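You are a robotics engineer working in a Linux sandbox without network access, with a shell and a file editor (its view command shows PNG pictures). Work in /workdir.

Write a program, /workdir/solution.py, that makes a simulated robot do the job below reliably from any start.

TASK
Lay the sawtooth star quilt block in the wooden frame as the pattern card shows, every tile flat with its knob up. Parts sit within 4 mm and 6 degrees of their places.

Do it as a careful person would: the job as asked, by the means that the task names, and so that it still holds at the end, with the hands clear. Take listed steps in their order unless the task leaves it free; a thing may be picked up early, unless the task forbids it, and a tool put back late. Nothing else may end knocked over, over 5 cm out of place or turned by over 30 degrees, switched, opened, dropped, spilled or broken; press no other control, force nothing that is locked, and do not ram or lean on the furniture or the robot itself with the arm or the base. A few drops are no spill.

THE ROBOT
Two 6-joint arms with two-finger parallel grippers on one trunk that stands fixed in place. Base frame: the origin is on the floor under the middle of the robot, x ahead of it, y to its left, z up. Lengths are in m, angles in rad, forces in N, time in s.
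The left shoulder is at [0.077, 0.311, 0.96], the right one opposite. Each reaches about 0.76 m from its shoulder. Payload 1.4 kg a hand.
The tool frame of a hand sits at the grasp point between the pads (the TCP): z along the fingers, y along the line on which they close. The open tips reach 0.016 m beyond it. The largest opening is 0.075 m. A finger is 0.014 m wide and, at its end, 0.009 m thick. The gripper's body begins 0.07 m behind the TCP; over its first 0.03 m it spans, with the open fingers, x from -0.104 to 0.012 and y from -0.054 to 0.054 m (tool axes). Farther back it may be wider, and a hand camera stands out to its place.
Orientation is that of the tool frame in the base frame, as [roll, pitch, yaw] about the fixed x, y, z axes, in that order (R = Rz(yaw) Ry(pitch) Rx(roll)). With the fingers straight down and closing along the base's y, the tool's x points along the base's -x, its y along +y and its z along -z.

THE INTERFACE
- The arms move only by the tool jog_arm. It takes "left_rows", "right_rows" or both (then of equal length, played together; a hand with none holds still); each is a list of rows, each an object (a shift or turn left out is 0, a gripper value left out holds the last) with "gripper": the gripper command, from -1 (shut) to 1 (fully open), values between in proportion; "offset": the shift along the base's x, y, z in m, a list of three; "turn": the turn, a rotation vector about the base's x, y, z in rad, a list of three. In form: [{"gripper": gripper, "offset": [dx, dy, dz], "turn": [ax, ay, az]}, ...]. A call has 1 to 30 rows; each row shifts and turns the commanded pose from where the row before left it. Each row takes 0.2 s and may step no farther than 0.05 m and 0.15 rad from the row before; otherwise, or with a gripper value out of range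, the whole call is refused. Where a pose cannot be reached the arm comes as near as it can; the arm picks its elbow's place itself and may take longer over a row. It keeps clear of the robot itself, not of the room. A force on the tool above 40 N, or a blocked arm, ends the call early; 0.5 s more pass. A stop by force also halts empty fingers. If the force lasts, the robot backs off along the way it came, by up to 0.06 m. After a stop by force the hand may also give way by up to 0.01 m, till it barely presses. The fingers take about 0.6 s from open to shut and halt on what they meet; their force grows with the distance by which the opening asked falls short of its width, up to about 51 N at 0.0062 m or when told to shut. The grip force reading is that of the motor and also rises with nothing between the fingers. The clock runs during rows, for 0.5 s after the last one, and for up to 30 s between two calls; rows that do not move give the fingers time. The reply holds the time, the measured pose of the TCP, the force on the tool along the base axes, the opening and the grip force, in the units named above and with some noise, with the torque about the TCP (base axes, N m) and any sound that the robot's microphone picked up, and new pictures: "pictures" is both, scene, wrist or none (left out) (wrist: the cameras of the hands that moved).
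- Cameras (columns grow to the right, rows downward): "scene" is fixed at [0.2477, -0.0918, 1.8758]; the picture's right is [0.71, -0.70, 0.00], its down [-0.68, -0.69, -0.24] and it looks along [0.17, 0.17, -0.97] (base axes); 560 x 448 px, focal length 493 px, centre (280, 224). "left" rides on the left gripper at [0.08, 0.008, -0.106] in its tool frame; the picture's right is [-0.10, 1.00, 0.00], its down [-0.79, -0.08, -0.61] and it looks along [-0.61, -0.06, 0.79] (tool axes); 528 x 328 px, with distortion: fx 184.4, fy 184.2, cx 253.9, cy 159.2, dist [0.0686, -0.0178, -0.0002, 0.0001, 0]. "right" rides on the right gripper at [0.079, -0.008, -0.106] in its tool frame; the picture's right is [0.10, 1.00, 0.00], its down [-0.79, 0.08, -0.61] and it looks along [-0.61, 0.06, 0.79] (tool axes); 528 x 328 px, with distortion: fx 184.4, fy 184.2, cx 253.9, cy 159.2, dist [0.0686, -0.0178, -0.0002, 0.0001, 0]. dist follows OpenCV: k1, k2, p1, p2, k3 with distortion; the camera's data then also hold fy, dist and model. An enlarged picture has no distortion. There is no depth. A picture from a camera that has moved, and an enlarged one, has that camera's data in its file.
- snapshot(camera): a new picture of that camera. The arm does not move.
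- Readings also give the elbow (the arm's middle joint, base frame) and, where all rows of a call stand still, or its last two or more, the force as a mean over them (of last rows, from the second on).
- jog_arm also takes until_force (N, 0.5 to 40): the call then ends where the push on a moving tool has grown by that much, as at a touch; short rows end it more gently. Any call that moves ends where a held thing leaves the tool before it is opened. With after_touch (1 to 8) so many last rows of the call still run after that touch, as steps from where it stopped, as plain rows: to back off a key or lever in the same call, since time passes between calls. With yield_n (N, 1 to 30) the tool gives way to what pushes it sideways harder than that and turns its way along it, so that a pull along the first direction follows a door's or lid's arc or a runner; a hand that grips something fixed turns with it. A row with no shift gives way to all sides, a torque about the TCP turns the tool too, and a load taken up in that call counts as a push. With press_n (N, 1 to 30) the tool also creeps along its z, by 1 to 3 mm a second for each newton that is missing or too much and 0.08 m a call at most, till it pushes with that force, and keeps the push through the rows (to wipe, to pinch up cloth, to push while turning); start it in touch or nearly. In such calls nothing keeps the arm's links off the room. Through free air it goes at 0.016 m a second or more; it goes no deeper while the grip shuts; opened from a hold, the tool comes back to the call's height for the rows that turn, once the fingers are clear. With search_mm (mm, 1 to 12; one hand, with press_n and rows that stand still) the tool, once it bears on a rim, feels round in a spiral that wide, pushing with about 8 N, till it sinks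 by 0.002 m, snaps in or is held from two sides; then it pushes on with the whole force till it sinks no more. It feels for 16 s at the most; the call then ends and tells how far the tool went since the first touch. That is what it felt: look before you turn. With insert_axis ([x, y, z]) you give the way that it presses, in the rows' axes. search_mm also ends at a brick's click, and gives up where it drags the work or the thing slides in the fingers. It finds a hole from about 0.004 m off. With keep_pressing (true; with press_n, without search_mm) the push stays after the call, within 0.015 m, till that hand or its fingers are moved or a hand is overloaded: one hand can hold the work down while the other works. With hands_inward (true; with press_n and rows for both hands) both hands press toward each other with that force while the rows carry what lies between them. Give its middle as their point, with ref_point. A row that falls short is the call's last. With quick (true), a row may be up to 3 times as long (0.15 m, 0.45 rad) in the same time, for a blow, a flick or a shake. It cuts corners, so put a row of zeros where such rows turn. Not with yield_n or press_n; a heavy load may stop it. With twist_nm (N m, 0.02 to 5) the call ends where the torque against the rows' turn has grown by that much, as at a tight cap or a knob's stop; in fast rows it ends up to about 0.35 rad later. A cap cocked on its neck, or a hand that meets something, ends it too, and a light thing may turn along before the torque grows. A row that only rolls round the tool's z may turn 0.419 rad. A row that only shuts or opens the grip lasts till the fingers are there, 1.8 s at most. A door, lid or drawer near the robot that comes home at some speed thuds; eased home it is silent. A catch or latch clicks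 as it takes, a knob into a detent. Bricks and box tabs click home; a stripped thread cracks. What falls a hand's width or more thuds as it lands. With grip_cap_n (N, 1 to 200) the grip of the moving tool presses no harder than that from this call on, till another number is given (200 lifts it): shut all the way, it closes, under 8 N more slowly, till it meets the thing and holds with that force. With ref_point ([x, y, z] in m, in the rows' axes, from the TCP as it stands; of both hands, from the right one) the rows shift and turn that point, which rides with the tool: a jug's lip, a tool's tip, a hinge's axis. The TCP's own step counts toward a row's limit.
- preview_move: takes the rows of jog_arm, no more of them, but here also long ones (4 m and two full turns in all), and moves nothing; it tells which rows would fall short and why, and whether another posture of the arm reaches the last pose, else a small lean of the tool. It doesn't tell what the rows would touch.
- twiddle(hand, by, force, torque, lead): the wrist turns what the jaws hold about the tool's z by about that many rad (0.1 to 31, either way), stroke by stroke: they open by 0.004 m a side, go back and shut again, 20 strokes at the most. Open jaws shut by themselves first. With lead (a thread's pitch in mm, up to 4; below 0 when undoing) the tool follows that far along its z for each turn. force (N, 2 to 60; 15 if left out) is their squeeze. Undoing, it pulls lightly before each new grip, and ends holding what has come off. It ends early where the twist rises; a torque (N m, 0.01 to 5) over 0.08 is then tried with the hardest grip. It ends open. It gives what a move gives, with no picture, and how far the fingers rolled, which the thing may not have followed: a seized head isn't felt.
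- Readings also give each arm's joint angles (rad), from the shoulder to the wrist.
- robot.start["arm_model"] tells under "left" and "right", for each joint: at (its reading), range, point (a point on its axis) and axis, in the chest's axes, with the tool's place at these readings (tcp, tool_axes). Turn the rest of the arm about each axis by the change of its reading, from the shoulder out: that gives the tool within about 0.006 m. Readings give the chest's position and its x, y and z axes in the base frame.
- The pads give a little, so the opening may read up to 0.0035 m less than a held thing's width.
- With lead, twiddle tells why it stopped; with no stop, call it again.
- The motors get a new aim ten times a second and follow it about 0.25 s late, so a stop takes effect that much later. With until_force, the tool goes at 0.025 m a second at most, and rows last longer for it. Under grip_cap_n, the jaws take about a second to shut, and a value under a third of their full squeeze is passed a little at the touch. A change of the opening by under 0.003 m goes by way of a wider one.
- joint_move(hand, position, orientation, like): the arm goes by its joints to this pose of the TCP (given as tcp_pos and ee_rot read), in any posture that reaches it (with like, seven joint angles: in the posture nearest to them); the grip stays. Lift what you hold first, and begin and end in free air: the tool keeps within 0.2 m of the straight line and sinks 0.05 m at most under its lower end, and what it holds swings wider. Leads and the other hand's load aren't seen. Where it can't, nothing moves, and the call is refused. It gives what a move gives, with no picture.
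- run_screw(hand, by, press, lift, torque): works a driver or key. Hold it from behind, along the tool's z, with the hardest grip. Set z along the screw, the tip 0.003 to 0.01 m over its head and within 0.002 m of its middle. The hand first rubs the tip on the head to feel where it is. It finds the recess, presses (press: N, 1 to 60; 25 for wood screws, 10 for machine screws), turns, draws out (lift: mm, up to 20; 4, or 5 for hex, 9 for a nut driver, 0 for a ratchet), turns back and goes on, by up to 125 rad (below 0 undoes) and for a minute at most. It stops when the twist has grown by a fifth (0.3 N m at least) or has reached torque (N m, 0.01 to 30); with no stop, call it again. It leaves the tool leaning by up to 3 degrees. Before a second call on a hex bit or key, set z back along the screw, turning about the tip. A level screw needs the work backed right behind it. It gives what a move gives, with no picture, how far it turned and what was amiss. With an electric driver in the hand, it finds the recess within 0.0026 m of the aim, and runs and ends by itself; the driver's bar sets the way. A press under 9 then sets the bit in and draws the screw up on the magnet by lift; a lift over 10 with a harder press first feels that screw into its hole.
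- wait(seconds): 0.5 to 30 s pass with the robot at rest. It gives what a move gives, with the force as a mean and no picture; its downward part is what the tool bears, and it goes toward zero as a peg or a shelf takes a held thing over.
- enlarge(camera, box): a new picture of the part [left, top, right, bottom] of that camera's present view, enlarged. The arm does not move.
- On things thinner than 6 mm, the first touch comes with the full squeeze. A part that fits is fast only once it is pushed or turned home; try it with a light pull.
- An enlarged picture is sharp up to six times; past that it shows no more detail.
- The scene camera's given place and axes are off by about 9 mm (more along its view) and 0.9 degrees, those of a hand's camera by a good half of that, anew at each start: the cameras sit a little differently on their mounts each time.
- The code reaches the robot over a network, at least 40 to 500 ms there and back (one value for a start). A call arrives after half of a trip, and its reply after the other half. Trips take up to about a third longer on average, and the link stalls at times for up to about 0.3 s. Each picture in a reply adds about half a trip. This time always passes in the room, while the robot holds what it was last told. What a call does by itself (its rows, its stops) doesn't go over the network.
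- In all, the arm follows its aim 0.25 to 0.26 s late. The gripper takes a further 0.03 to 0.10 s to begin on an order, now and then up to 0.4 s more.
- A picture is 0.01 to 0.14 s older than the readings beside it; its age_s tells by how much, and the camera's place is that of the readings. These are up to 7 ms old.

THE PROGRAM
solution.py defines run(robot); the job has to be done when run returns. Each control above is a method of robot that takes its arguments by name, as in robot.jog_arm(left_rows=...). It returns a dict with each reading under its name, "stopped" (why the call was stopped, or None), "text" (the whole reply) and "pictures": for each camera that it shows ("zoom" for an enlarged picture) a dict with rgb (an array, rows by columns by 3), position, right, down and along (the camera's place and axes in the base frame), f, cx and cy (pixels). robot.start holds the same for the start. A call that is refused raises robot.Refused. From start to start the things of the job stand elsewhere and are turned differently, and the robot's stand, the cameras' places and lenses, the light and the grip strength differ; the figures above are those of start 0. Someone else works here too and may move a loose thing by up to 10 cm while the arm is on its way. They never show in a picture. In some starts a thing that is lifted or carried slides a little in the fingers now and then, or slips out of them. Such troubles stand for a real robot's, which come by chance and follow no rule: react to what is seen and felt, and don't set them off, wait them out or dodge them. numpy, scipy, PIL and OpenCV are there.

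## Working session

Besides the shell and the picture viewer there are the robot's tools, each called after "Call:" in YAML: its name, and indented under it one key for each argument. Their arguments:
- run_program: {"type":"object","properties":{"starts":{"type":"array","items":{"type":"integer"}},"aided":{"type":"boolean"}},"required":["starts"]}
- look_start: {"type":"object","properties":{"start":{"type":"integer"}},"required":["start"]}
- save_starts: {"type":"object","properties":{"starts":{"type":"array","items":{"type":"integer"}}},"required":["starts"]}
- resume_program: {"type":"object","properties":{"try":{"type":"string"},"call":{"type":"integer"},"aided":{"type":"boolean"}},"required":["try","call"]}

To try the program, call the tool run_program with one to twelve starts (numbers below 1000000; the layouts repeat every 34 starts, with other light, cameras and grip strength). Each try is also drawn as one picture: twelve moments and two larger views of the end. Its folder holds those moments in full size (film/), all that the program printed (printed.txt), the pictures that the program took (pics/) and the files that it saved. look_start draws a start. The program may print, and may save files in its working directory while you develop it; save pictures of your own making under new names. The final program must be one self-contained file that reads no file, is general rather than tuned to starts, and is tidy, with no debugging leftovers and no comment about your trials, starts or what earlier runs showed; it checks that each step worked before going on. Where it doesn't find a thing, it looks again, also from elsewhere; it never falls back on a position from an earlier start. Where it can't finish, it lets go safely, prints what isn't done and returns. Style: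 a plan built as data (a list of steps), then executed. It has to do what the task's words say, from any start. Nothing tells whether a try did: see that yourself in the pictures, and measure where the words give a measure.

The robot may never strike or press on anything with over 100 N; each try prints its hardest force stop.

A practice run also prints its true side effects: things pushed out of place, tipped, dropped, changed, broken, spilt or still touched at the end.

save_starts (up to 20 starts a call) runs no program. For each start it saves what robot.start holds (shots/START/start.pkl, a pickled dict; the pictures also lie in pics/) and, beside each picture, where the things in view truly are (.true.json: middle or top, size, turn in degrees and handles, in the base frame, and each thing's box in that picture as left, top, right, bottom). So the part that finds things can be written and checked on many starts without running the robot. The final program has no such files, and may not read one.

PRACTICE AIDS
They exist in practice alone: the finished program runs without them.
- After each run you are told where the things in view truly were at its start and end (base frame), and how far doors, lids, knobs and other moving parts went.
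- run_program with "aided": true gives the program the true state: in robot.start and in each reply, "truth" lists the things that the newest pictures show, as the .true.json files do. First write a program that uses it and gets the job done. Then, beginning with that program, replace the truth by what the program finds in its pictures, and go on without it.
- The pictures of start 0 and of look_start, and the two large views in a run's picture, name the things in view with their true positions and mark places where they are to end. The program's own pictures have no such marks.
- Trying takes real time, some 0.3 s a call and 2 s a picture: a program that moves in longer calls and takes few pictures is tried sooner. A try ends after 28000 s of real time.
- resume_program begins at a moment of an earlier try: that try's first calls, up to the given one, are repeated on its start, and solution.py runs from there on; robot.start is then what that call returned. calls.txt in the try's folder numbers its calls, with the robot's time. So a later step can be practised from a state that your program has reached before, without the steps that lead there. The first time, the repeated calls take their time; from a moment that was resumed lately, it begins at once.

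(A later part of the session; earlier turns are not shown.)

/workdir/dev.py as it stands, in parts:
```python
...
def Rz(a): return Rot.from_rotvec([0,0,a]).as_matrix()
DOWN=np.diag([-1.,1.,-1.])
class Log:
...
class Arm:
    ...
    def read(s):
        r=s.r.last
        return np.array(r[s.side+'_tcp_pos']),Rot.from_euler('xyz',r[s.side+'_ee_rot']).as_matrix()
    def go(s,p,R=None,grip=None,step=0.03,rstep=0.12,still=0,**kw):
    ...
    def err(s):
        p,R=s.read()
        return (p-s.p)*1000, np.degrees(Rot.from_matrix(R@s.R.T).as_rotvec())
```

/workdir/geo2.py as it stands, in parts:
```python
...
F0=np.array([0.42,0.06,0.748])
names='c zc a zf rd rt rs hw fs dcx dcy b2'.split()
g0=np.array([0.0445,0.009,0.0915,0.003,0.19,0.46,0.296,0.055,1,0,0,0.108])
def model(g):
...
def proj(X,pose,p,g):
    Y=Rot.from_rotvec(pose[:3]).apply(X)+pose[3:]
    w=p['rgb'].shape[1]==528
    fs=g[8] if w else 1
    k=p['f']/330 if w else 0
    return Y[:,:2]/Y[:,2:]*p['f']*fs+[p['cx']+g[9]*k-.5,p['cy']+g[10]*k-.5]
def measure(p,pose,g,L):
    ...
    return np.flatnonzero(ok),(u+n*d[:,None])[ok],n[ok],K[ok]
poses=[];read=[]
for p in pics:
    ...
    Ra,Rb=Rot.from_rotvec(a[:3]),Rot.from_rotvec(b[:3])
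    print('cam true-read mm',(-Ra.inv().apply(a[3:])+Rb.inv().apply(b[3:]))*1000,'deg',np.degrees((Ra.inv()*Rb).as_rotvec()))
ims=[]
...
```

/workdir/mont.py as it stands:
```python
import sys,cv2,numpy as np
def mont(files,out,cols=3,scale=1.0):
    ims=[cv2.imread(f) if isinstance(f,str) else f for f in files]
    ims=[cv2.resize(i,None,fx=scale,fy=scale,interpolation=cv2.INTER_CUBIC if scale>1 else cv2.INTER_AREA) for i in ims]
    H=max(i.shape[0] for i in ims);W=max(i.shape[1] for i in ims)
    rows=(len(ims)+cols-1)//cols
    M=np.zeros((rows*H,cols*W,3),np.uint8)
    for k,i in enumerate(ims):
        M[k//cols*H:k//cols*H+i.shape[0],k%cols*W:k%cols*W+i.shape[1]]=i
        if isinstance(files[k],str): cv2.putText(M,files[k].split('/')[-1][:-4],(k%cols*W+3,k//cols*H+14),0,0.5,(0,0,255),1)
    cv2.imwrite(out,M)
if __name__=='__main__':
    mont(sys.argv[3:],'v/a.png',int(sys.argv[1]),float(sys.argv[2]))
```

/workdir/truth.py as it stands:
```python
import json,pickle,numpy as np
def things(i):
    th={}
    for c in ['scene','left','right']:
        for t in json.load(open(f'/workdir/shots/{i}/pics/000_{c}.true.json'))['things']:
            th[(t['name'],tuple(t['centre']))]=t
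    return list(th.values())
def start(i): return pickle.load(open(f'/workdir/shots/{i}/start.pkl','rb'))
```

View /workdir/v/a.png

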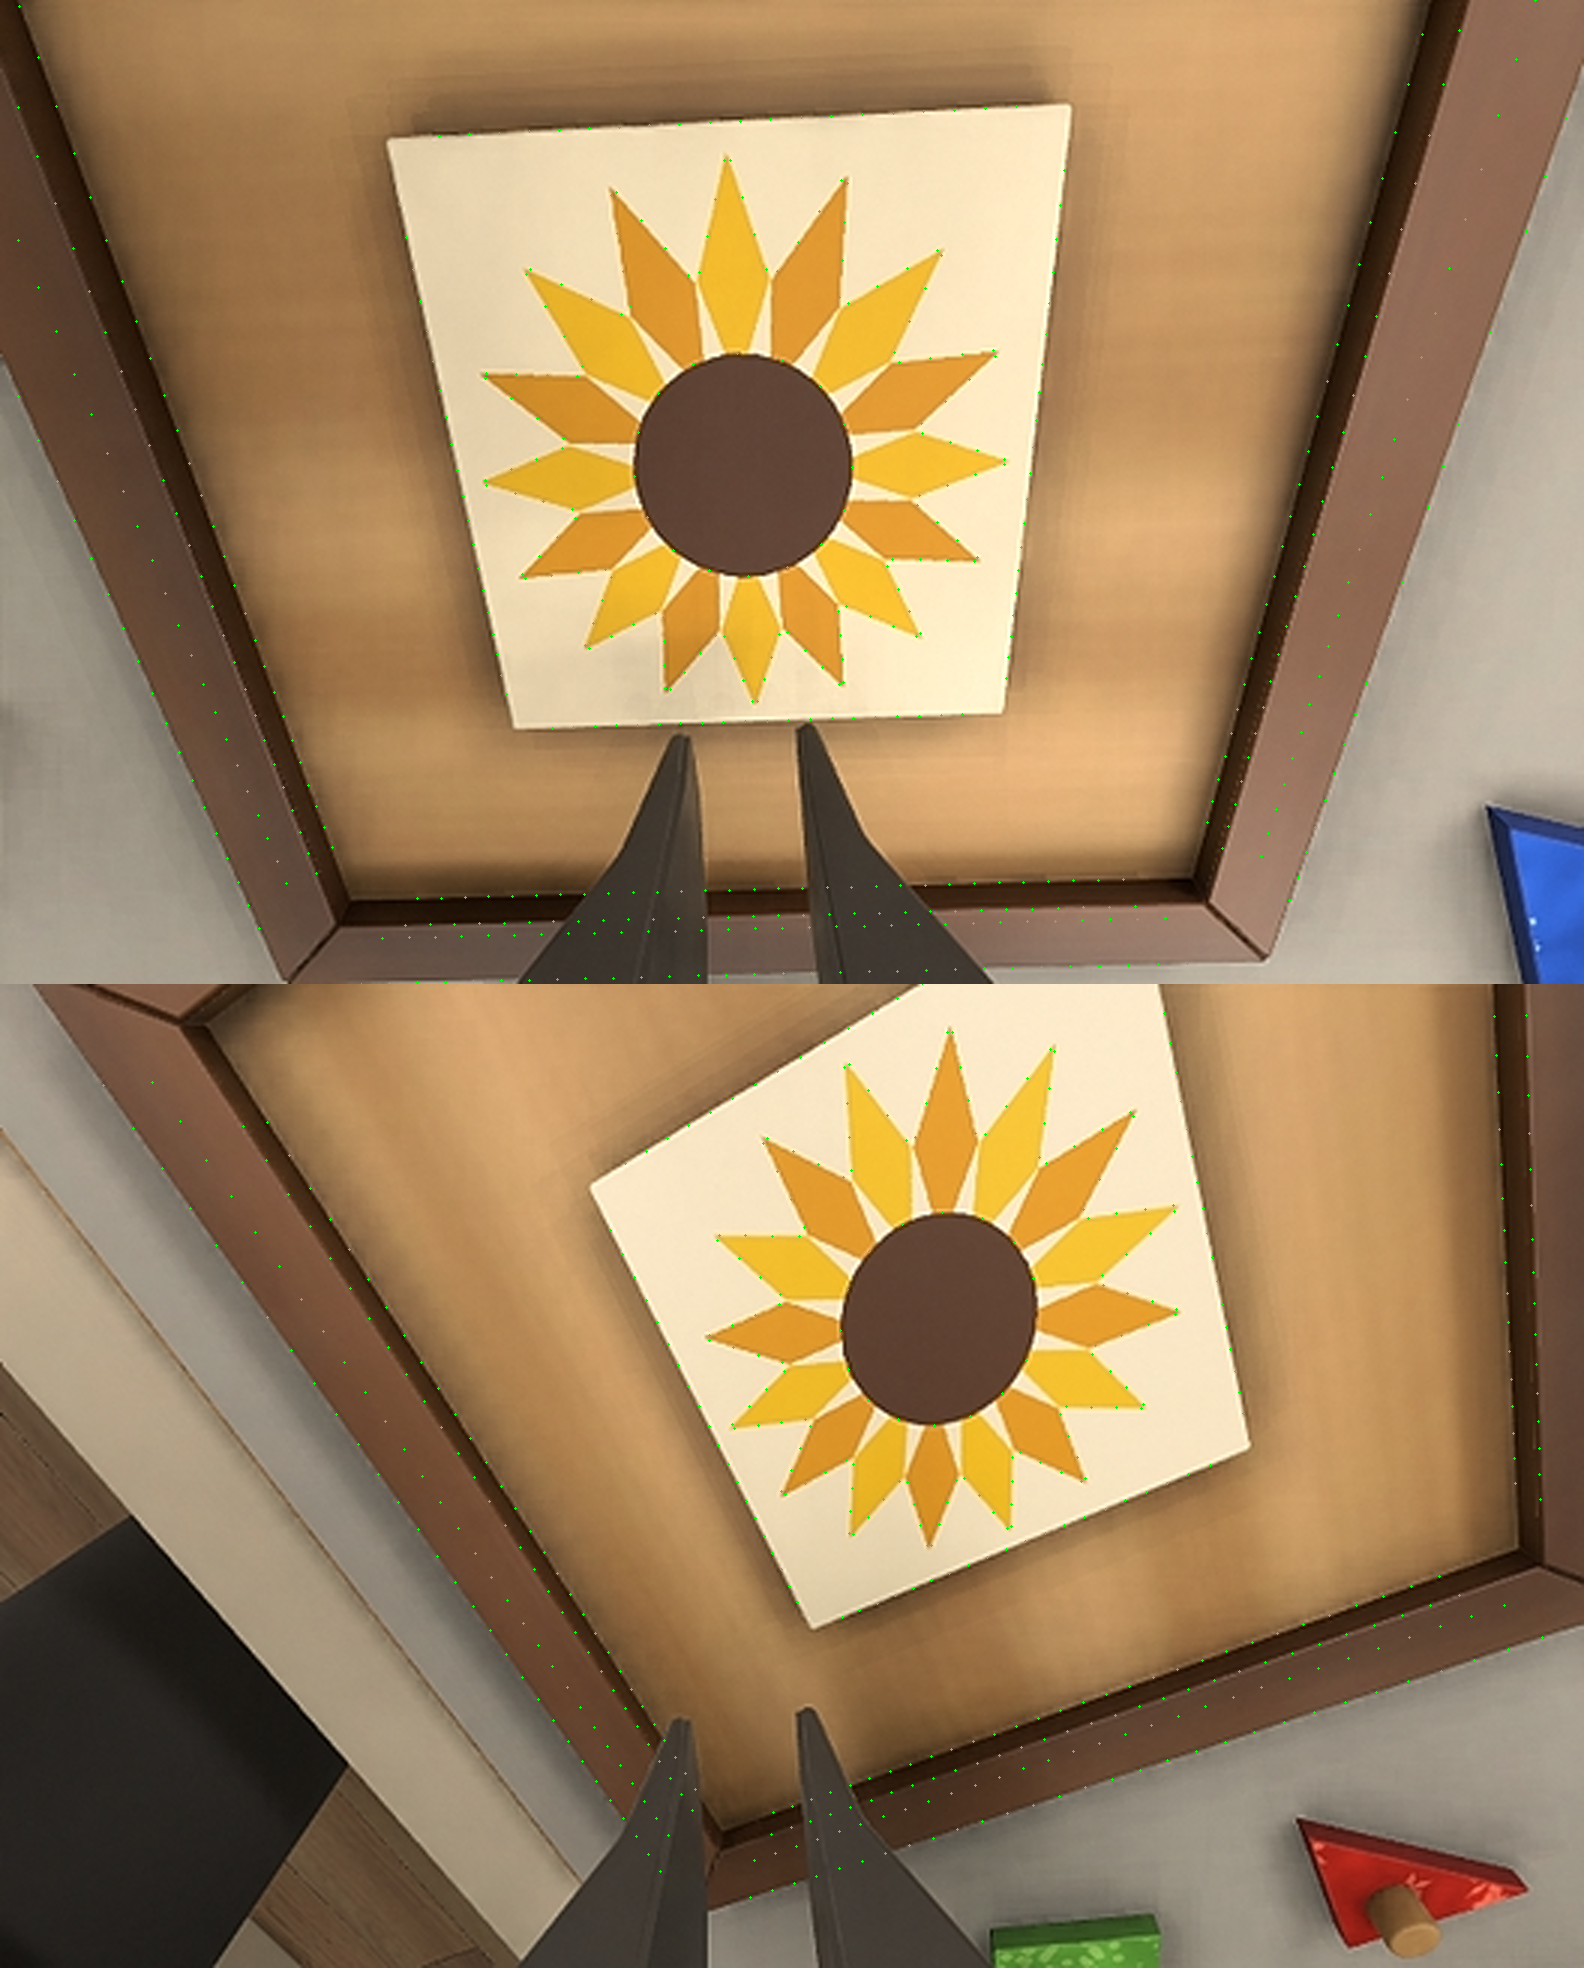

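```bash
cd /workdir; cat > kin0.py <<'EOF'
from dev import *
from truth import start
for i in (0,1,5,20):
  for side in ('left','right'):
    m=start(i)['arm_model'][side]; P=np.array(m['point']);A=np.array(m['axis']);q=np.array(m['at']);T=np.array(m['tool_axes']);tcp=np.array(m['tcp'])
    n=A[1]; e=np.cross(n,[0,0,1])
    # W: closest point of axis5 and axis6
    s=np.linalg.lstsq(np.c_[A[5],-A[6]],P[6]-P[5],rcond=None)[0]; W=P[5]+A[5]*s[0]
    ang=lambda v: np.arctan2(v@e,v[2])
    tot=q[1]+q[3]+q[4]; u=e*np.sin(tot)+np.array([0,0,np.cos(tot)]); v=np.cross(n,u)
    print(side,P[0],'sh',(P[1]-P[0])@e,(P[1]-P[0])@n,P[1][2],'L',np.linalg.norm(P[3]-P[1]).round(4),np.linalg.norm(P[4]-P[3]).round(4),
      'ang',np.round([np.arctan2(e[1],e[0]),q[0],ang(P[3]-P[1])-q[1],ang(P[4]-P[3])-q[1]-q[3]],4),'W',np.array([(W-P[4])@u,(W-P[4])@v,(W-P[0])@n]),'tcp',T@(tcp-W),'a5',A[5]@v,A[5]@u,'a6',T@A[6], 'q56',q[5:],np.round([T[2]@n,T[0]@v,T[1]@v],4))
EOF
python3 kin0.py
```

```text
left [ 0.06    0.3    -0.0409] sh 0.020001439999999992 -8.038000000000997e-05 0.0 L 0.264 0.2522 ang [ 0.5684 -0.5684 -0.     -0.2402] W [ 0.074  -0.0001 -0.    ] tcp [0.044  0.0001 0.1663] a5 -0.9999964980363301 -5.597062672958904e-07 a6 [ 0.  0. -1.] q56 [ 1.5712 -0.5519] [ 0.0004  0.8515 -0.5242]
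right [ 0.06   -0.3    -0.0409] sh 0.020053240000000003 2.7180000000004276e-05 0.0 L 0.264 0.2522 ang [-0.588  -0.588  -0.     -0.2404] W [ 0.074 -0.    -0.   ] tcp [0.044  0.     0.1663] a5 1.000093545699148 1.7770389021720515e-05 a6 [-0.0001 -0.      0.9999] q56 [ 1.58  -0.574] [-0.0092  0.8398  0.543 ]
left [ 0.06    0.3    -0.0409] sh 0.020047550000000015 -1.440000000003896e-06 0.0 L 0.264 0.2522 ang [-0.8453  0.8453 -0.0002 -0.2401] W [0.074 0.    0.   ] tcp [ 0.0439 -0.0001  0.1663] a5 -1.000015545945612 9.166872522355588e-05 a6 [ 0.  0. -1.] q56 [1.5577 0.8269] [-0.0131  0.6771  0.7359]
right [ 0.06   -0.3    -0.0409] sh 0.020026399999999993 5.7700000000007406e-05 0.0 L 0.264 0.2522 ang [-0.1836 -0.1836 -0.     -0.2402] W [0.074 0.    0.   ] tcp [ 0.0439 -0.      0.1664] a5 0.999981251411296 -1.2510598463101318e-06 a6 [ 0.0001 -0.      1.    ] q56 [ 1.565  -0.2054] [0.0057 0.979  0.2039]
left [ 0.06    0.3    -0.0409] sh 0.020012399999999982 -7.34599999999885e-05 0.0 L 0.264 0.2523 ang [-0.7923  0.7924 -0.0001 -0.2403] W [0.0741 0.     0.    ] tcp [0.044  0.     0.1662] a5 -0.999992557204205 -1.796244682833166e-05 a6 [-0.0001 -0.     -1.    ] q56 [1.5827 0.7762] [0.0118 0.7136 0.7005]
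right [ 0.06   -0.3    -0.0409] sh 0.019990370000000004 4.9090000000012745e-05 0.0 L 0.264 0.2523 ang [ 0.0927  0.0928  0.     -0.24  ] W [ 0.0739 -0.      0.0001] tcp [ 0.044  -0.0001  0.1663] a5 1.0000125323057663 -4.139431350018158e-05 a6 [-0. -0.  1.] q56 [1.5699 0.0871] [ 0.0009  0.9962 -0.087 ]
left [ 0.06    0.3    -0.0409] sh 0.01996504000000001 -3.387999999997597e-05 0.0 L 0.264 0.2522 ang [ 0.1932 -0.1932  0.0003 -0.2403] W [ 0.074 -0.     0.   ] tcp [ 0.044  -0.      0.1662] a5 -1.0000479983490511 -5.289107568448742e-05 a6 [ 0.0001 -0.     -1.    ] q56 [ 1.5813 -0.1779] [ 0.0105  0.9843 -0.1769]
right [ 0.06   -0.3    -0.0409] sh 0.020012700000000005 3.569999999999731e-05 0.0 L 0.264 0.2522 ang [-0.2286 -0.2286  0.     -0.2406] W [0.074 0.    0.   ] tcp [ 0.044  -0.      0.1663] a5 1.000051685263215 -2.97104949359972e-06 a6 [ 0. -0.  1.] q56 [ 1.5533 -0.2464] [0.0175 0.9698 0.2439]
```

```bash
cd /workdir; cat >> dev.py <<'EOF'

def Ry(a): return Rot.from_rotvec([0,a,0]).as_matrix()
def Rx(a): return Rot.from_rotvec([a,0,0]).as_matrix()
BASE={'left':np.array([0.06,0.3,0.96]),'right':np.array([0.06,-0.3,0.96])}
L1,L2,L3,OFF,TOOL=0.264,0.2522,0.074,0.2402,np.array([0.044,0,0.1663])
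def fk(side,q):
    a=q[1]; b=a+q[2]-OFF; t=q[1]+q[2]+q[3]
    r=0.02+L1*np.sin(a)+L2*np.sin(b)+L3*np.sin(t); z=L1*np.cos(a)+L2*np.cos(b)+L3*np.cos(t)
    R=Rz(q[0])@Ry(t)@Rx(-q[4])@Rz(q[5])
    return BASE[side]+[r*np.cos(q[0]),r*np.sin(q[0]),z]+R@TOOL,R
def ik(side,p,R):
    W=p-R@TOOL-BASE[side]; q0=np.arctan2(W[1],W[0]); M=Rz(-q0)@R
    q4=np.arcsin(M[1,2]); t=np.arctan2(M[0,2],M[2,2])%(2*np.pi); q5=np.arctan2(M[1,0],M[1,1])
    r=np.hypot(W[0],W[1])-0.02-L3*np.sin(t); z=W[2]-L3*np.cos(t)
    c=(r*r+z*z-L1*L1-L2*L2)/(2*L1*L2); e=np.arccos(np.clip(c,-1,1))
    a=np.arctan2(r,z)-np.arctan2(L2*np.sin(e),L1+L2*np.cos(e))
    return np.array([q0,a,e+OFF,t-a-e-OFF,q4,q5])
def qread(side,r):
    j=np.array(r[side+'_joint angles']); s=1 if side=='right' else -1
    return np.array([s*j[0],j[1],j[3],j[4],-s*(j[5]-np.pi/2),s*j[6]])
def pose(side,r): return np.array(r[side+'_tcp_pos']),Rot.from_euler('xyz',r[side+'_ee_rot']).as_matrix()
class JArm(Arm):
    def q(s): return ik(s.side,*s.read())
    def qc(s): return ik(s.side,s.p,s.R)
    def path(s,qs,grip=None,**kw):
        rows=[]
        for q in qs:
            p,R=fk(s.side,q); row={'offset':(p-s.p).tolist(),'turn':Rot.from_matrix(R@s.R.T).as_rotvec().tolist()}
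            if grip is not None: row['gripper']=grip
            rows.append(row); s.p,s.R=p,R
        return s.r.jog_arm(**{s.side+'_rows':rows},**kw)
EOF
cat > solution.py <<'EOF'
import sys; sys.path.insert(0,'/workdir')
from dev import *
def run(robot):
    robot=Log(robot); a=JArm(robot,'left'); data=[]
    t0=time.time()
    a.go([0.42,0.06,0.92],DOWN,grip=-0.6)
    p,R=np.array([0.41,0.06,0.86]),Rz(-0.55)@Ry(-0.15)@DOWN
    r=robot.joint_move(hand='left',position=p.tolist(),orientation=Rot.from_matrix(R).as_euler('xyz').tolist()); a.p,a.R=p,R
    print(r['text'][:200],a.err())
    q0=a.qc()
    def rec(tag,pic=False):
        z=robot.enlarge(camera='left',box=[110,0,410,186])['pictures']['zoom'] if pic else None
        data.append(dict(tag=tag,qc=a.qc(),q=a.q(),qr=qread('left',robot.last),t=robot.last['time_s'],pic=z,F=robot.last['left_ft_force'],M=robot.last['left_moment']))
    for j,amp in enumerate([0.04,0.05,0.07,0.06,0.06,0.06]):
        seq=list(np.linspace(0,1,5)[1:])+list(np.linspace(1,-1,17)[1:])+list(np.linspace(-1,1,17)[1:])+[0]
        for k,u in enumerate(seq):
            q=q0.copy(); q[j]+=u*amp
            a.path([q,q,q]); rec(j,k%3==0)
    pickle.dump(data,open('data.pkl','wb'))
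    print(time.time()-t0)
EOF
```

```text
(no output)
```

Call:
run_program:
  starts: [0]

```text
start 0: the program ran to its end; ended at 293 s after 302 calls; force stops 0; side effects: none; picture: runs/005_start0/film.png
truly, at the start (base frame, m): quilt block frame middle [0.42, 0.06, 0.755], turned -90.0 degrees; square tile middle [0.402, 0.397, 0.76], turned 10.0 degrees; square tile middle [0.395, -0.123, 0.76], turned -106.0 degrees; square tile middle [0.652, 0.231, 0.752], turned 115.0 degrees; square tile middle [0.678, -0.104, 0.752], turned -46.0 degrees; large triangle tile middle [0.588, 0.434, 0.754], turned -72.0 degrees; large triangle tile middle [0.315, -0.288, 0.759], turned -79.0 degrees; large triangle tile middle [0.532, 0.246, 0.76], turned -107.0 degrees; large triangle tile middle [0.567, -0.236, 0.76], turned -93.0 degrees; small triangle tile middle [0.309, 0.403, 0.76], turned -18.0 degrees; small triangle tile middle [0.643, -0.014, 0.752], turned 152.0 degrees; small triangle tile middle [0.406, 0.311, 0.76], turned 2.0 degrees; small triangle tile middle [0.496, -0.199, 0.76], turned -58.0 degrees; small triangle tile middle [0.485, -0.108, 0.76], turned -175.0 degrees; small triangle tile middle [0.647, 0.337, 0.752], turned -71.0 degrees; small triangle tile middle [0.44, -0.327, 0.752], turned -37.0 degrees
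truly, at the end (base frame, m): quilt block frame middle [0.42, 0.06, 0.755], turned -90.0 degrees; square tile middle [0.402, 0.397, 0.76], turned 10.0 degrees; square tile middle [0.395, -0.123, 0.76], turned -106.0 degrees; square tile middle [0.652, 0.231, 0.752], turned 115.0 degrees; square tile middle [0.678, -0.104, 0.752], turned -46.0 degrees; large triangle tile middle [0.588, 0.434, 0.754], turned -72.0 degrees; large triangle tile middle [0.315, -0.288, 0.759], turned -79.0 degrees; large triangle tile middle [0.532, 0.246, 0.76], turned -107.0 degrees; large triangle tile middle [0.567, -0.236, 0.76], turned -93.0 degrees; small triangle tile middle [0.309, 0.403, 0.76], turned -18.0 degrees; small triangle tile middle [0.643, -0.014, 0.752], turned 152.0 degrees; small triangle tile middle [0.406, 0.311, 0.76], turned 2.0 degrees; small triangle tile middle [0.496, -0.199, 0.76], turned -58.0 degrees; small triangle tile middle [0.485, -0.108, 0.76], turned -175.0 degrees; small triangle tile middle [0.647, 0.337, 0.752], turned -71.0 degrees; small triangle tile middle [0.44, -0.327, 0.752], turned -37.0 degrees
time_s: 4.8
left_tcp_pos: [0.3968, 0.0643, 0.8482]
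left_ee_rot: [-3.128, 0.065, 2.639]
left_ft_force: [2.2, -2.0, 0.4]
left_moment: [-0.02, 0.09, 0.06]
left_gripper_width: 0.0153
left_finger_force: 0. (array([-13.2,   4.3, -11.8]), array([1.7768, 4.6005, 2.631 ]))
486.71591877937317
```

```bash
cd /workdir; python3 -c "import matplotlib; print(matplotlib.__version__)"; cat > ana1.py <<'EOF'
from dev import *
import cv2
s=open('geo2.py').read()
exec(s[s.index('F0='):s.index('poses=[];read')].replace('0.0445,0.009,0.0915,0.003,0.19,0.46,0.296,0.055','0.04478,0.014,0.0911,0.006,0.1912,0.4674,0.296,0.0573'))
from scipy.optimize import least_squares
from scipy.ndimage import map_coordinates
D=pickle.load(open('runs/005_start0/data.pkl','rb'))
X,T,K,_=model(g0)
corr=None
for d in D:
    p=d['pic']
    if p is None: continue
    R=Rot.from_matrix(np.array([p['right'],p['down'],p['along']])); pose=np.r_[R.as_rotvec(),R.apply(F0-p['position'])]
    im=p['rgb']
    white=cv2.GaussianBlur(im[...,2].astype(np.float32),(0,0),2); gm=np.hypot(cv2.Sobel(white,-1,1,0),cv2.Sobel(white,-1,0,1))
    sel=(K=='plate')|(K=='petal'); best=None
    for sc in (1,1.03):
      for ro in (-.02,0,.02,.04):
        q=np.r_[(Rot.from_rotvec([0,0,ro])*R).as_rotvec(),pose[3:]*sc]; u=proj(X[sel],q,p,g0)
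        E=np.mgrid[-30:31:2,-30:31:2].reshape(2,-1).T
        v=(u[None]+E[:,None]).round().astype(int); sco=gm[np.clip(v[...,1],0,im.shape[0]-1),np.clip(v[...,0],0,im.shape[1]-1)].sum(1)
        if best is None or sco.max()>best[0]: best=(sco.max(),q,u+E[sco.argmax()])
    pose=least_squares(lambda q:(proj(X[sel],q,p,g0)-best[2]).ravel(),best[1]).x
    for L,kinds in ((6,2),(4,2),(2,2),(3,1),(1.5,1)):
        i,u,n,K2=measure(p,pose,g0,L); k=np.isin(K2,['plate','petal','disc']+(['out','foot'] if kinds==1 else []))
        r=least_squares(lambda q:((proj(X[i[k]],q,p,g0)-u[k])*n[k]).sum(1),pose,loss='cauchy',f_scale=.3); pose=r.x
    Rc=Rot.from_rotvec(pose[:3]).inv(); pc=F0-Rc.apply(pose[3:])
    # true tool pose through the nominal mount
    pt,Rt=fk('left',d['q']); Rm=Rt.T@R.inv().as_matrix(); pm=Rt.T@(p['position']-pt)
    R2=Rc.as_matrix()@Rm.T; p2=pc-R2@pm
    d['qt']=ik('left',p2,R2); d['dp']=p2-pt; d['res']=np.median(abs(r.fun)); d['pic']=None
pickle.dump(D,open('v/d5.pkl','wb'))
np.set_printoptions(precision=1)
for j in range(6):
    print('joint',j)
    S=[d for d in D if d['tag']==j]
    print(' cmd ',np.array([(d['qc'][j]-S[-1]['qc'][j])*1000 for d in S]).round(0).astype(int))
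    print(' err ',np.array([(d['qc'][j]-d['q'][j])*1000 for d in S]))
    print(' true-read',np.array([(d['qt'][j]-d['q'][j])*1000 for d in S if 'qt' in d]))
    print(' dp',np.array([d['dp']*1000 for d in S if 'qt' in d]).T)
print(max(d.get('res',0) for d in D), np.max([abs(d['q']-d['qr']) for d in D],0)*1000)
EOF
python3 ana1.py
```

```text
joint 0
 cmd  [ 10  20  30  40  35  30  25  20  15  10   5   0  -5 -10 -15 -20 -25 -30 -35 -40 -35 -30 -25 -20 -15 -10  -5   0   5  10  15  20  25  30  35  40   0]
 err  [ 4.2  7.9  1.9  8.   3.2 -0.5 -2.3 -6.1 -8.2 -6.6 -7.6 -6.2 -7.5 -6.9 -6.8 -8.  -6.7 -7.6 -6.  -7.2 -2.4 -0.1  2.5  7.2  6.4  6.   8.7  7.   6.9  6.1  7.7  6.9  6.9  5.9  7.7  6.5 -3.4]
 true-read [13.6 14.2 19.2 20.4 19.8 20.3 19.8 16.  13.5 13.6 13.9 14.3 19.6]
 dp [[-6.4 -6.3 -5.2 -4.9 -4.9 -4.8 -4.6 -5.6 -6.2 -6.2 -6.3 -6.2 -4.8]
 [ 7.8  7.6  9.7 10.2 10.2 10.5 10.5  9.3  8.3  8.2  8.1  7.9 10. ]
 [ 1.6  1.6  1.7  1.5  1.6  1.9  1.9  2.   1.8  1.9  1.9  1.8  1.8]]
joint 1
 cmd  [ 13  25  37  50  44  37  31  25  19  13   6   0  -6 -12 -19 -25 -31 -37 -44 -50 -44 -37 -31 -25 -19 -12  -6   0   6  13  19  25  31  37  44  50   0]
 err  [-13.5  -1.8  10.7  21.   14.9   9.1   2.8  -1.3  -7.9 -14.  -20.6 -25.3 -31.7 -35.8 -35.2 -41.7 -38.2 -39.5 -37.8 -32.6 -26.4 -22.2 -14.2  -9.8  -3.3   2.4   8.9  13.2  18.8  25.   27.6  31.4  29.6
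  28.   24.6  30.9 -16.9]
 true-read [-35.4 -39.1 -37.8 -37.  -35.6 -35.2 -35.8 -37.1 -38.  -40.  -40.3 -38.5 -37.6]
 dp [[-4.7 -4.8 -4.8 -5.  -4.9 -5.1 -5.3 -5.2 -5.3 -5.2 -4.9 -4.6 -5.1]
 [10.2 10.2 10.2 10.1 10.1 10.  10.  10.   9.7 10.  10.4 10.  10.1]
 [ 2.   2.7  2.3  1.9  1.7  1.4  1.3  1.6  2.   2.3  2.5  2.8  2. ]]
joint 2
 cmd  [ 17  35  53  70  61  53  44  35  26  17   9   0  -9 -18 -26 -35 -44 -52 -61 -70 -61 -52 -44 -35 -26 -18  -9   0   9  17  26  35  44  53  61  70   0]
 err  [ 15.1  18.4  10.2  15.1   6.2  -4.3 -11.7 -17.  -21.6 -15.9 -12.9 -19.2 -11.4 -20.9 -11.2 -16.2 -20.1 -11.  -12.1 -13.1  -3.4   4.9  10.   15.9  10.8  15.9   9.1  12.2  13.7  12.9  16.    6.4  15.1
  14.9  15.8  13.3 -21.5]
 true-read [54.  54.1 54.6 54.5 54.9 50.3 57.1 60.1 54.3 54.5 54.3 54.3 54.3]
 dp [[-5.  -4.6 -4.7 -5.2 -5.3 -5.3 -5.5 -5.7 -5.2 -5.1 -5.2 -4.6 -5.4]
 [ 9.9  9.8  9.9  9.8  9.8  9.8  9.8 10.   9.7  9.7  9.6 10.1  9.5]
 [ 2.2  2.   1.9  2.   1.8  1.9  1.5  1.4  2.   2.   2.   2.1  1.8]]
joint 3
 cmd  [ 15  30  45  60  52  45  38  30  22  15   8   0  -7 -15 -22 -30 -37 -45 -53 -60 -53 -45 -37 -30 -22 -15  -7   0   8  15  22  30  38  45  52  60   0]
 err  [  6.2  18.7  24.9  25.6  13.9  10.4   1.   -7.3 -13.2 -18.6 -18.6 -22.2 -25.3 -25.3 -31.4 -22.1 -24.6 -25.2 -26.9 -26.5 -14.5  -7.4   0.    7.3  13.3  20.9  14.3  21.   16.5  26.6  21.2  20.3  11.6
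  19.7  19.5  26.6 -22.1]
 true-read [-13.1 -18.9 -15.3 -13.7 -12.7 -12.1 -12.4  -8.6 -10.3 -15.1 -14.5 -15.6 -13.5]
 dp [[-4.9 -4.6 -5.3 -5.4 -5.4 -5.5 -5.8 -5.8 -5.4 -5.3 -5.3 -5.2 -5.4]
 [ 9.9  9.2  9.2  9.5  9.7  9.6  9.3  9.5  9.6  9.3  9.1  9.2  9.7]
 [ 1.9  1.7  2.   1.9  2.1  2.   1.9  2.   1.9  1.6  2.   1.9  2. ]]
joint 4
 cmd  [ 15  30  45  60  52  45  37  30  22  15   7   0  -8 -15 -23 -30 -38 -45 -53 -60 -53 -45 -38 -30 -23 -15  -8   0   7  15  22  30  37  45  52  60   0]
 err  [ 16.2  15.   14.2  15.3   7.7   0.   -5.4 -11.  -18.4 -17.8 -18.3 -17.8 -19.3 -17.9 -14.3 -15.9 -14.3 -14.8 -15.3 -15.8  -8.2  -0.7   4.8  11.2  18.8  18.1  15.6  16.1  16.6  17.1  17.5  18.8  18.5
  18.9  19.4  20.9 -15.1]
 true-read [-9.  -9.  -5.9 -4.  -4.  -2.9 -3.4 -4.5 -8.3 -8.6 -8.9 -8.8 -4.2]
 dp [[-5.5 -5.7 -5.5 -5.2 -5.2 -5.4 -5.2 -5.6 -5.9 -5.6 -5.9 -5.9 -5.2]
 [ 9.4  9.1  9.7  9.8 10.   9.7  9.7  9.4  9.2  9.2  9.   8.8  9.8]
 [ 2.   1.9  2.   1.9  1.9  2.   2.2  2.1  2.3  1.9  1.8  1.8  2. ]]
joint 5
 cmd  [ 15  30  45  60  53  45  38  30  23  15   7   0  -7 -15 -22 -30 -37 -45 -52 -60 -52 -45 -37 -30 -22 -15  -7   0   7  15  23  30  38  45  53  60   0]
 err  [ 16.3  12.7  14.2  15.2   6.9  -0.6  -6.  -13.6 -16.6 -16.9 -20.2 -18.1 -17.1 -17.7 -14.4 -17.5 -17.7 -13.8 -17.6 -16.6  -9.4  -3.8   2.6   9.9  16.9  15.4  12.3   9.   16.5  16.2  12.5   8.6  16.
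  14.   10.7  12.6 -18.8]
 true-read [-27.  -26.4 -25.2 -24.  -24.5 -25.3 -26.3 -27.  -28.7 -27.4 -27.4 -26.7 -24.3]
 dp [[-4.9 -5.  -4.9 -4.9 -4.9 -4.9 -5.3 -5.1 -5.5 -5.4 -5.6 -5.4 -5. ]
 [10.2 10.  10.6 10.6 10.4 10.  10.1 10.2  9.5  9.6  9.7  9.7  9.8]
 [ 2.1  1.7  1.7  1.8  1.9  2.1  2.1  2.1  2.   2.1  2.   1.9  2. ]]
0.17252208175902697 [1.8 2.7 3.3 3.4 2.5 2.4]Traceback (most recent call last):
  File "<string>", line 1, in <module>
    import matplotlib; print(matplotlib.__version__)
    ^^^^^^^^^^^^^^^^^
ModuleNotFoundError: No module named 'matplotlib'
```

```bash
cd /workdir; cat > solution.py <<'EOF'
import sys; sys.path.insert(0,'/workdir')
from dev import *
def run(robot):
    robot=Log(robot); data=[]
    t0=time.time()
    rng=np.random.default_rng(int(abs(robot.start['left_tcp_pos'][1])*1e4))
    side='right' if robot.start['left_tcp_pos'][1]>0.2 else 'left'
    a=JArm(robot,side)
    p,R=BASE[side]+[0.48,0,-0.12],Ry(-0.3)@DOWN
    r=robot.joint_move(hand=side,position=p.tolist(),orientation=Rot.from_matrix(R).as_euler('xyz').tolist()); a.p,a.R=p,R
    a.path([a.qc()]*4,grip=-0.6)
    q0=a.qc(); mid=np.array([0,-0.005,0,0,0,0]); band=np.array([0.007,0.034,0.014,0.022,0.017,0.015])
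    for k in range(150):
        q=a.q(); p0=a.read()[0]; A=np.zeros(6); hold=1+(k//3)%2
        for j in (1+k%3,(0,4)[k%2],5):
            s=rng.choice([-1,1]) if abs(q[j]-q0[j])<0.02 else np.sign(q0[j]-q[j])
            A[j]=s*(band[j]+rng.uniform(0.002,0.025 if hold==1 else 0.015)*(0.5 if j==0 else 1))
        a.path([q+mid]+[q+mid+A]*hold+[q+mid])
        data.append(dict(A=A,hold=hold,q0=q,q1=a.q(),p0=p0,p1=a.read()[0],side=side))
    pickle.dump(data,open('data.pkl','wb'))
    print(t0,time.time()-t0)
EOF
```

```text
(no output)
```

Call:
run_program:
  starts: [1,2,4]

```text
start 1: the program ran to its end; ended at 206 s after 152 calls; force stops 0; side effects: none; picture: runs/006_start1/film.png
truly, at the start (base frame, m): quilt block frame middle [0.47, -0.14, 0.755], turned -90.0 degrees; square tile middle [0.415, -0.293, 0.76], turned 64.0 degrees; square tile middle [0.585, -0.473, 0.76], turned 179.0 degrees; square tile middle [0.445, 0.091, 0.76], turned 114.0 degrees; square tile middle [0.517, -0.445, 0.76], turned -66.0 degrees; large triangle tile middle [0.324, 0.193, 0.759], turned -85.0 degrees; large triangle tile middle [0.333, -0.495, 0.757], turned 7.0 degrees; large triangle tile middle [0.683, -0.039, 0.755], turned -28.0 degrees; large triangle tile middle [0.651, -0.397, 0.76], turned -14.0 degrees; small triangle tile middle [0.497, 0.253, 0.752], turned -152.0 degrees; small triangle tile middle [0.702, -0.244, 0.752], turned -83.0 degrees; small triangle tile middle [0.593, 0.076, 0.76], turned -165.0 degrees; small triangle tile middle [0.322, -0.426, 0.758], turned 14.0 degrees; small triangle tile middle [0.301, -0.291, 0.751], turned -70.0 degrees; small triangle tile middle [0.313, -0.059, 0.756], turned 99.0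 degrees; small triangle tile middle [0.437, -0.379, 0.76], turned -93.0 degrees
truly, at the end (base frame, m): quilt block frame middle [0.47, -0.14, 0.755], turned -90.0 degrees; square tile middle [0.415, -0.293, 0.76], turned 64.0 degrees; square tile middle [0.585, -0.473, 0.76], turned 179.0 degrees; square tile middle [0.445, 0.091, 0.76], turned 114.0 degrees; square tile middle [0.517, -0.445, 0.76], turned -66.0 degrees; large triangle tile middle [0.324, 0.193, 0.759], turned -85.0 degrees; large triangle tile middle [0.333, -0.495, 0.757], turned 7.0 degrees; large triangle tile middle [0.683, -0.039, 0.755], turned -28.0 degrees; large triangle tile middle [0.651, -0.397, 0.76], turned -14.0 degrees; small triangle tile middle [0.497, 0.253, 0.752], turned -152.0 degrees; small triangle tile middle [0.702, -0.244, 0.752], turned -83.0 degrees; small triangle tile middle [0.593, 0.076, 0.76], turned -165.0 degrees; small triangle tile middle [0.322, -0.426, 0.758], turned 14.0 degrees; small triangle tile middle [0.301, -0.291, 0.751], turned -70.0 degrees; small triangle tile middle [0.313, -0.059, 0.756], turned 99.0 degrees; small triangle tile middle [0.437, -0.379, 0.76], turned -93.0 degrees
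1797849628.5153763 272.30655670166016

start 2: the program ran to its end; ended at 205 s after 152 calls; force stops 0; side effects: none; picture: runs/006_start2/film.png
truly, at the start (base frame, m): quilt block frame middle [0.37, -0.09, 0.755], turned -90.0 degrees; square tile middle [0.254, 0.072, 0.76], turned 142.0 degrees; square tile middle [0.599, -0.185, 0.752], turned 149.0 degrees; square tile middle [0.343, 0.154, 0.76], turned 62.0 degrees; square tile middle [0.565, -0.054, 0.757], turned -18.0 degrees; large triangle tile middle [0.384, 0.281, 0.754], turned 30.0 degrees; large triangle tile middle [0.239, -0.348, 0.76], turned 78.0 degrees; large triangle tile middle [0.455, 0.087, 0.76], turned -57.0 degrees; large triangle tile middle [0.506, -0.44, 0.758], turned 10.0 degrees; small triangle tile middle [0.234, 0.262, 0.757], turned -176.0 degrees; small triangle tile middle [0.396, -0.272, 0.76], turned 147.0 degrees; small triangle tile middle [0.61, 0.064, 0.752], turned 78.0 degrees; small triangle tile middle [0.488, -0.299, 0.76], turned 177.0 degrees; small triangle tile middle [0.264, -0.248, 0.76], turned -80.0 degrees; small triangle tile middle [0.574, 0.228, 0.75], turned 110.0 degrees; small triangle tile middle [0.415, -0.377, 0.76], turned -70.0 degrees
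truly, at the end (base frame, m): quilt block frame middle [0.37, -0.09, 0.755], turned -90.0 degrees; square tile middle [0.254, 0.072, 0.76], turned 142.0 degrees; square tile middle [0.599, -0.185, 0.752], turned 149.0 degrees; square tile middle [0.343, 0.154, 0.76], turned 62.0 degrees; square tile middle [0.565, -0.054, 0.757], turned -18.0 degrees; large triangle tile middle [0.384, 0.281, 0.754], turned 30.0 degrees; large triangle tile middle [0.239, -0.348, 0.76], turned 78.0 degrees; large triangle tile middle [0.455, 0.087, 0.76], turned -57.0 degrees; large triangle tile middle [0.506, -0.44, 0.758], turned 10.0 degrees; small triangle tile middle [0.234, 0.262, 0.757], turned -176.0 degrees; small triangle tile middle [0.396, -0.272, 0.76], turned 147.0 degrees; small triangle tile middle [0.61, 0.064, 0.752], turned 78.0 degrees; small triangle tile middle [0.488, -0.299, 0.76], turned 177.0 degrees; small triangle tile middle [0.574, 0.228, 0.75], turned 110.0 degrees; small triangle tile middle [0.415, -0.377, 0.76], turned -70.0 degrees; small triangle tile middle [0.228, 0.183, 0.76], turned -15.0 degrees
1797849628.5156038 273.9111223220825

start 4: the program ran to its end; ended at 194 s after 152 calls; force stops 0; side effects: none; picture: runs/006_start4/film.png
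truly, at the start (base frame, m): quilt block frame middle [0.42, -0.04, 0.755], turned -90.0 degrees; square tile middle [0.296, 0.147, 0.76], turned 24.0 degrees; square tile middle [0.575, -0.049, 0.76], turned -171.0 degrees; square tile middle [0.52, 0.111, 0.76], turned 168.0 degrees; square tile middle [0.382, -0.387, 0.759], turned 22.0 degrees; large triangle tile middle [0.515, 0.33, 0.754], turned -43.0 degrees; large triangle tile middle [0.444, -0.229, 0.76], turned 3.0 degrees; large triangle tile middle [0.653, 0.171, 0.752], turned -101.0 degrees; large triangle tile middle [0.605, -0.315, 0.759], turned -161.0 degrees; small triangle tile middle [0.278, 0.226, 0.752], turned 49.0 degrees; small triangle tile middle [0.655, -0.114, 0.752], turned -52.0 degrees; small triangle tile middle [0.432, 0.116, 0.76], turned -165.0 degrees; small triangle tile middle [0.414, -0.295, 0.76], turned -114.0 degrees; small triangle tile middle [0.269, -0.387, 0.758], turned 39.0 degrees; small triangle tile middle [0.369, 0.193, 0.76], turned 171.0 degrees; small triangle tile middle [0.669, -0.02, 0.752], turned 57.0 degrees
truly, at the end (base frame, m): quilt block frame middle [0.42, -0.04, 0.755], turned -90.0 degrees; square tile middle [0.296, 0.147, 0.76], turned 24.0 degrees; square tile middle [0.575, -0.049, 0.76], turned -171.0 degrees; square tile middle [0.52, 0.111, 0.76], turned 168.0 degrees; square tile middle [0.382, -0.387, 0.759], turned 22.0 degrees; large triangle tile middle [0.515, 0.33, 0.754], turned -43.0 degrees; large triangle tile middle [0.444, -0.229, 0.76], turned 3.0 degrees; large triangle tile middle [0.653, 0.171, 0.752], turned -101.0 degrees; large triangle tile middle [0.605, -0.315, 0.759], turned -161.0 degrees; small triangle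 tile middle [0.278, 0.226, 0.752], turned 49.0 degrees; small triangle tile middle [0.655, -0.114, 0.752], turned -52.0 degrees; small triangle tile middle [0.432, 0.116, 0.76], turned -165.0 degrees; small triangle tile middle [0.414, -0.295, 0.76], turned -114.0 degrees; small triangle tile middle [0.369, 0.193, 0.76], turned 171.0 degrees; small triangle tile middle [0.669, -0.02, 0.752], turned 57.0 degrees; small triangle tile middle [0.607, 0.05, 0.76], turned 95.0 degrees
1797849629.343068 251.24081015586853
```

```bash
cd /workdir; cat > ana2.py <<'EOF'
from dev import *
np.set_printoptions(precision=1)
def jac(side,q):
    p=fk(side,q)[0]; return np.array([(fk(side,q+np.eye(6)[j]*1e-5)[0]-p)/1e-5 for j in range(6)]).T
for st in (1,2,4):
  D=pickle.load(open(f'runs/006_start{st}/data.pkl','rb')); print('start',st,D[0]['side'])
  for j in range(6):
    for hold in (1,2):
      for s in ((1,-1) if j in(1,2,3) else (0,)):
        S=[d for d in D if d['A'][j]!=0 and (s==0 or np.sign(d['A'][j])==s) and d['hold']==hold]
        S.sort(key=lambda d:abs(d['A'][j]))
        out=[]
        for d in S:
            dq=(d['q1']-d['q0'])[j]
            if j in (1,2,3):
                J=jac(d['side'],d['q0']); e=np.array([np.cos(d['q0'][0]),np.sin(d['q0'][0]),0]); P=np.array([e,[0,0,1]]); v=P@J[:,j]; dq=v@(P@(d['p1']-d['p0']))/(v@v)
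            out.append(f"{abs(d['A'][j])*1000:.0f}:{dq*np.sign(d['A'][j])*1000:.1f}")
        if j in (0,4): out=out[::3]
        if j==5: out=out[::6]
        if st==1 or (hold==1): print(j,hold,s,' '.join(out))
EOF
python3 ana2.py
```

```text
start 1 left
0 1 0 8:-0.4 8:-0.1 9:1.1 11:0.2 11:0.2 12:-0.5 12:-0.2 13:-0.0 14:0.2 15:-0.6 16:-0.2 17:0.4 17:0.0 18:0.1 18:-0.7 19:-0.9 19:0.2
0 2 0 8:-0.9 8:1.0 9:0.8 10:-0.5 10:-0.6 11:0.2 12:1.1 13:-1.1 14:1.8
1 1 1 37:0.4 37:0.1 38:0.1 39:0.4 42:0.3 45:0.4 46:0.2 46:0.4 47:0.1 49:0.2 52:0.8 54:0.7 55:3.1 56:0.5 58:0.4
1 1 -1 38:0.3 45:0.3 45:0.1 45:0.4 45:0.1 46:0.3 48:0.4 49:0.2 51:0.2 53:1.1
1 2 1 38:1.1 38:-0.2 38:0.2 39:0.5 40:4.2 42:2.1 43:7.0 45:9.2 45:4.9 47:5.5 47:10.1 49:15.5 49:11.2
1 2 -1 36:2.4 38:1.1 38:0.7 39:0.8 41:0.5 41:0.9 41:0.7 41:1.4 43:0.7 43:0.3 45:12.4 49:8.1
2 1 1 20:0.1 23:-0.2 24:3.3 28:-0.3 28:3.2 29:-0.3 31:6.0 34:6.3 39:4.7
2 1 -1 17:0.0 18:0.3 19:-0.2 19:0.3 21:0.2 23:-0.2 24:0.3 25:0.5 26:0.0 29:0.5 30:0.5 33:1.4 34:0.1 34:0.2 36:1.2 38:0.4
2 2 1 18:5.2 20:8.2 20:0.5 24:7.2 26:16.9 27:7.5
2 2 -1 17:1.7 17:0.2 18:0.2 19:8.0 19:0.2 19:5.5 20:0.3 20:0.2 22:0.5 23:0.1 23:3.8 24:5.8 25:-0.3 26:2.7 26:-0.0 27:4.0 28:6.8 28:14.3 28:5.2
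3 1 1 24:0.0 34:3.3 37:9.3 37:1.3 39:8.7 40:3.8 41:7.7 44:8.3 44:4.5 44:6.2 46:2.9
3 1 -1 24:1.7 25:-1.6 26:-0.4 30:0.4 31:-0.0 31:0.4 32:2.9 36:6.6 37:2.1 38:3.3 42:2.5 42:7.5 45:5.1 46:7.8
3 2 1 24:0.4 25:4.9 25:0.1 27:5.3 29:10.0 30:5.4 31:10.6 32:14.0 34:8.6 35:12.7
3 2 -1 24:4.9 25:1.2 26:4.1 27:7.8 28:5.7 31:5.0 31:3.0 33:4.8 34:2.1 34:14.0 36:3.1 36:9.0 36:13.9 37:10.7 37:14.4
4 1 0 19:2.3 24:1.6 26:-0.6 29:1.9 31:0.2 33:1.1 35:0.0 39:5.3 42:3.2
4 2 0 19:-1.3 20:-1.7 21:-0.8 22:1.5 23:1.6 24:2.8 25:0.3 25:1.5 25:1.1 26:4.6 27:2.7 28:3.0 29:4.3 29:3.6 30:1.4 31:5.0 31:7.9
5 1 0 17:1.2 19:0.1 21:1.5 24:-1.4 26:1.2 27:0.4 30:0.8 33:1.3 34:5.5 35:2.7 36:5.6 37:4.8 39:6.1
5 2 0 17:0.8 18:1.7 18:0.4 20:1.3 22:-0.2 24:2.5 24:2.8 25:2.0 26:3.1 27:5.7 28:4.8 28:5.8 30:7.4
start 2 right
0 1 0 8:1.0 9:0.0 10:0.4 10:0.4 11:0.2 11:1.1 11:-0.2 12:1.0 13:-1.2 14:0.1 14:0.4 14:0.9 15:0.0 16:-0.5 18:0.4 18:-0.9 19:-0.4
1 1 1 37:0.2 37:-0.1 43:0.3 44:0.3 44:-0.1 45:0.5 48:0.5 48:0.5 49:0.7 49:0.2 54:0.4 56:1.9 57:0.9 57:1.7
1 1 -1 37:1.7 40:0.4 40:0.0 43:-0.6 44:0.5 45:0.9 46:0.2 51:0.9 54:0.5 55:0.5 56:2.1
2 1 1 20:0.5 26:3.4 27:0.2 29:2.1 30:-0.2 31:4.7 33:4.6 33:6.9
2 1 -1 19:-0.2 19:0.2 23:1.2 26:0.5 26:-1.0 27:0.9 29:-0.0 31:0.2 32:1.0 32:1.4 33:-0.0 34:0.9 35:1.6 37:-0.5 37:0.5 38:0.2 38:2.8
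3 1 1 30:2.0 30:1.7 31:0.8 32:3.3 35:6.2 36:2.1 39:4.3 39:4.1 41:0.1 42:5.3 42:5.4 45:3.7 46:5.1
3 1 -1 26:0.9 27:1.4 33:3.4 33:-0.9 35:4.5 35:7.0 35:4.4 35:3.6 35:5.4 37:2.8 39:3.4 42:9.8
4 1 0 19:-0.8 26:-0.8 28:3.3 33:3.6 36:3.8 37:4.7 38:4.0 39:5.5 42:5.3
5 1 0 18:1.3 20:0.9 21:-0.9 23:0.4 24:0.1 26:0.4 28:3.5 29:5.7 32:6.8 34:7.5 36:5.0 38:8.2 39:6.2
start 4 right
0 1 0 8:-0.4 9:3.2 9:2.3 9:-1.5 10:0.6 12:1.9 13:4.1 13:1.5 14:2.4 14:1.0 15:-1.7 15:1.5 16:1.1 17:-0.7 17:4.7 18:2.5 19:0.8
1 1 1 36:0.0 36:-0.1 37:0.7 39:0.8 44:0.2 46:0.8 47:0.2 47:0.4 49:0.8 51:0.5 52:0.5 52:1.1 52:2.3 55:-0.4
1 1 -1 37:0.2 45:0.2 46:0.2 47:1.2 49:4.1 49:0.7 52:0.2 52:0.3 54:3.0 56:11.0 59:5.7
2 1 1 23:-0.0 25:-0.4 30:0.4 35:16.6
2 1 -1 17:0.2 17:0.5 19:0.4 22:5.5 22:0.5 23:-0.2 23:0.2 23:0.3 24:0.5 25:0.3 25:1.2 26:0.3 27:0.5 30:0.5 32:0.3 32:5.4 32:0.4 33:0.4 34:0.5 36:0.7 36:2.8
3 1 1 24:-0.0 28:-0.1 29:0.8 29:0.3 31:0.4 35:1.2 36:1.6 37:1.7 45:5.8 45:5.4
3 1 -1 25:0.5 29:0.8 29:0.6 29:-0.8 30:0.5 31:-0.4 34:0.8 35:-0.0 38:0.0 39:0.4 40:0.5 40:3.2 40:2.0 46:1.6 46:8.0
4 1 0 20:0.0 21:0.9 24:-0.4 28:0.6 30:1.4 31:0.1 33:-0.1 38:2.9 42:2.9
5 1 0 18:0.2 20:0.2 21:0.3 22:0.7 24:0.0 26:0.2 29:1.4 30:3.5 31:3.3 34:1.8 36:6.0 37:3.3 39:8.0
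```

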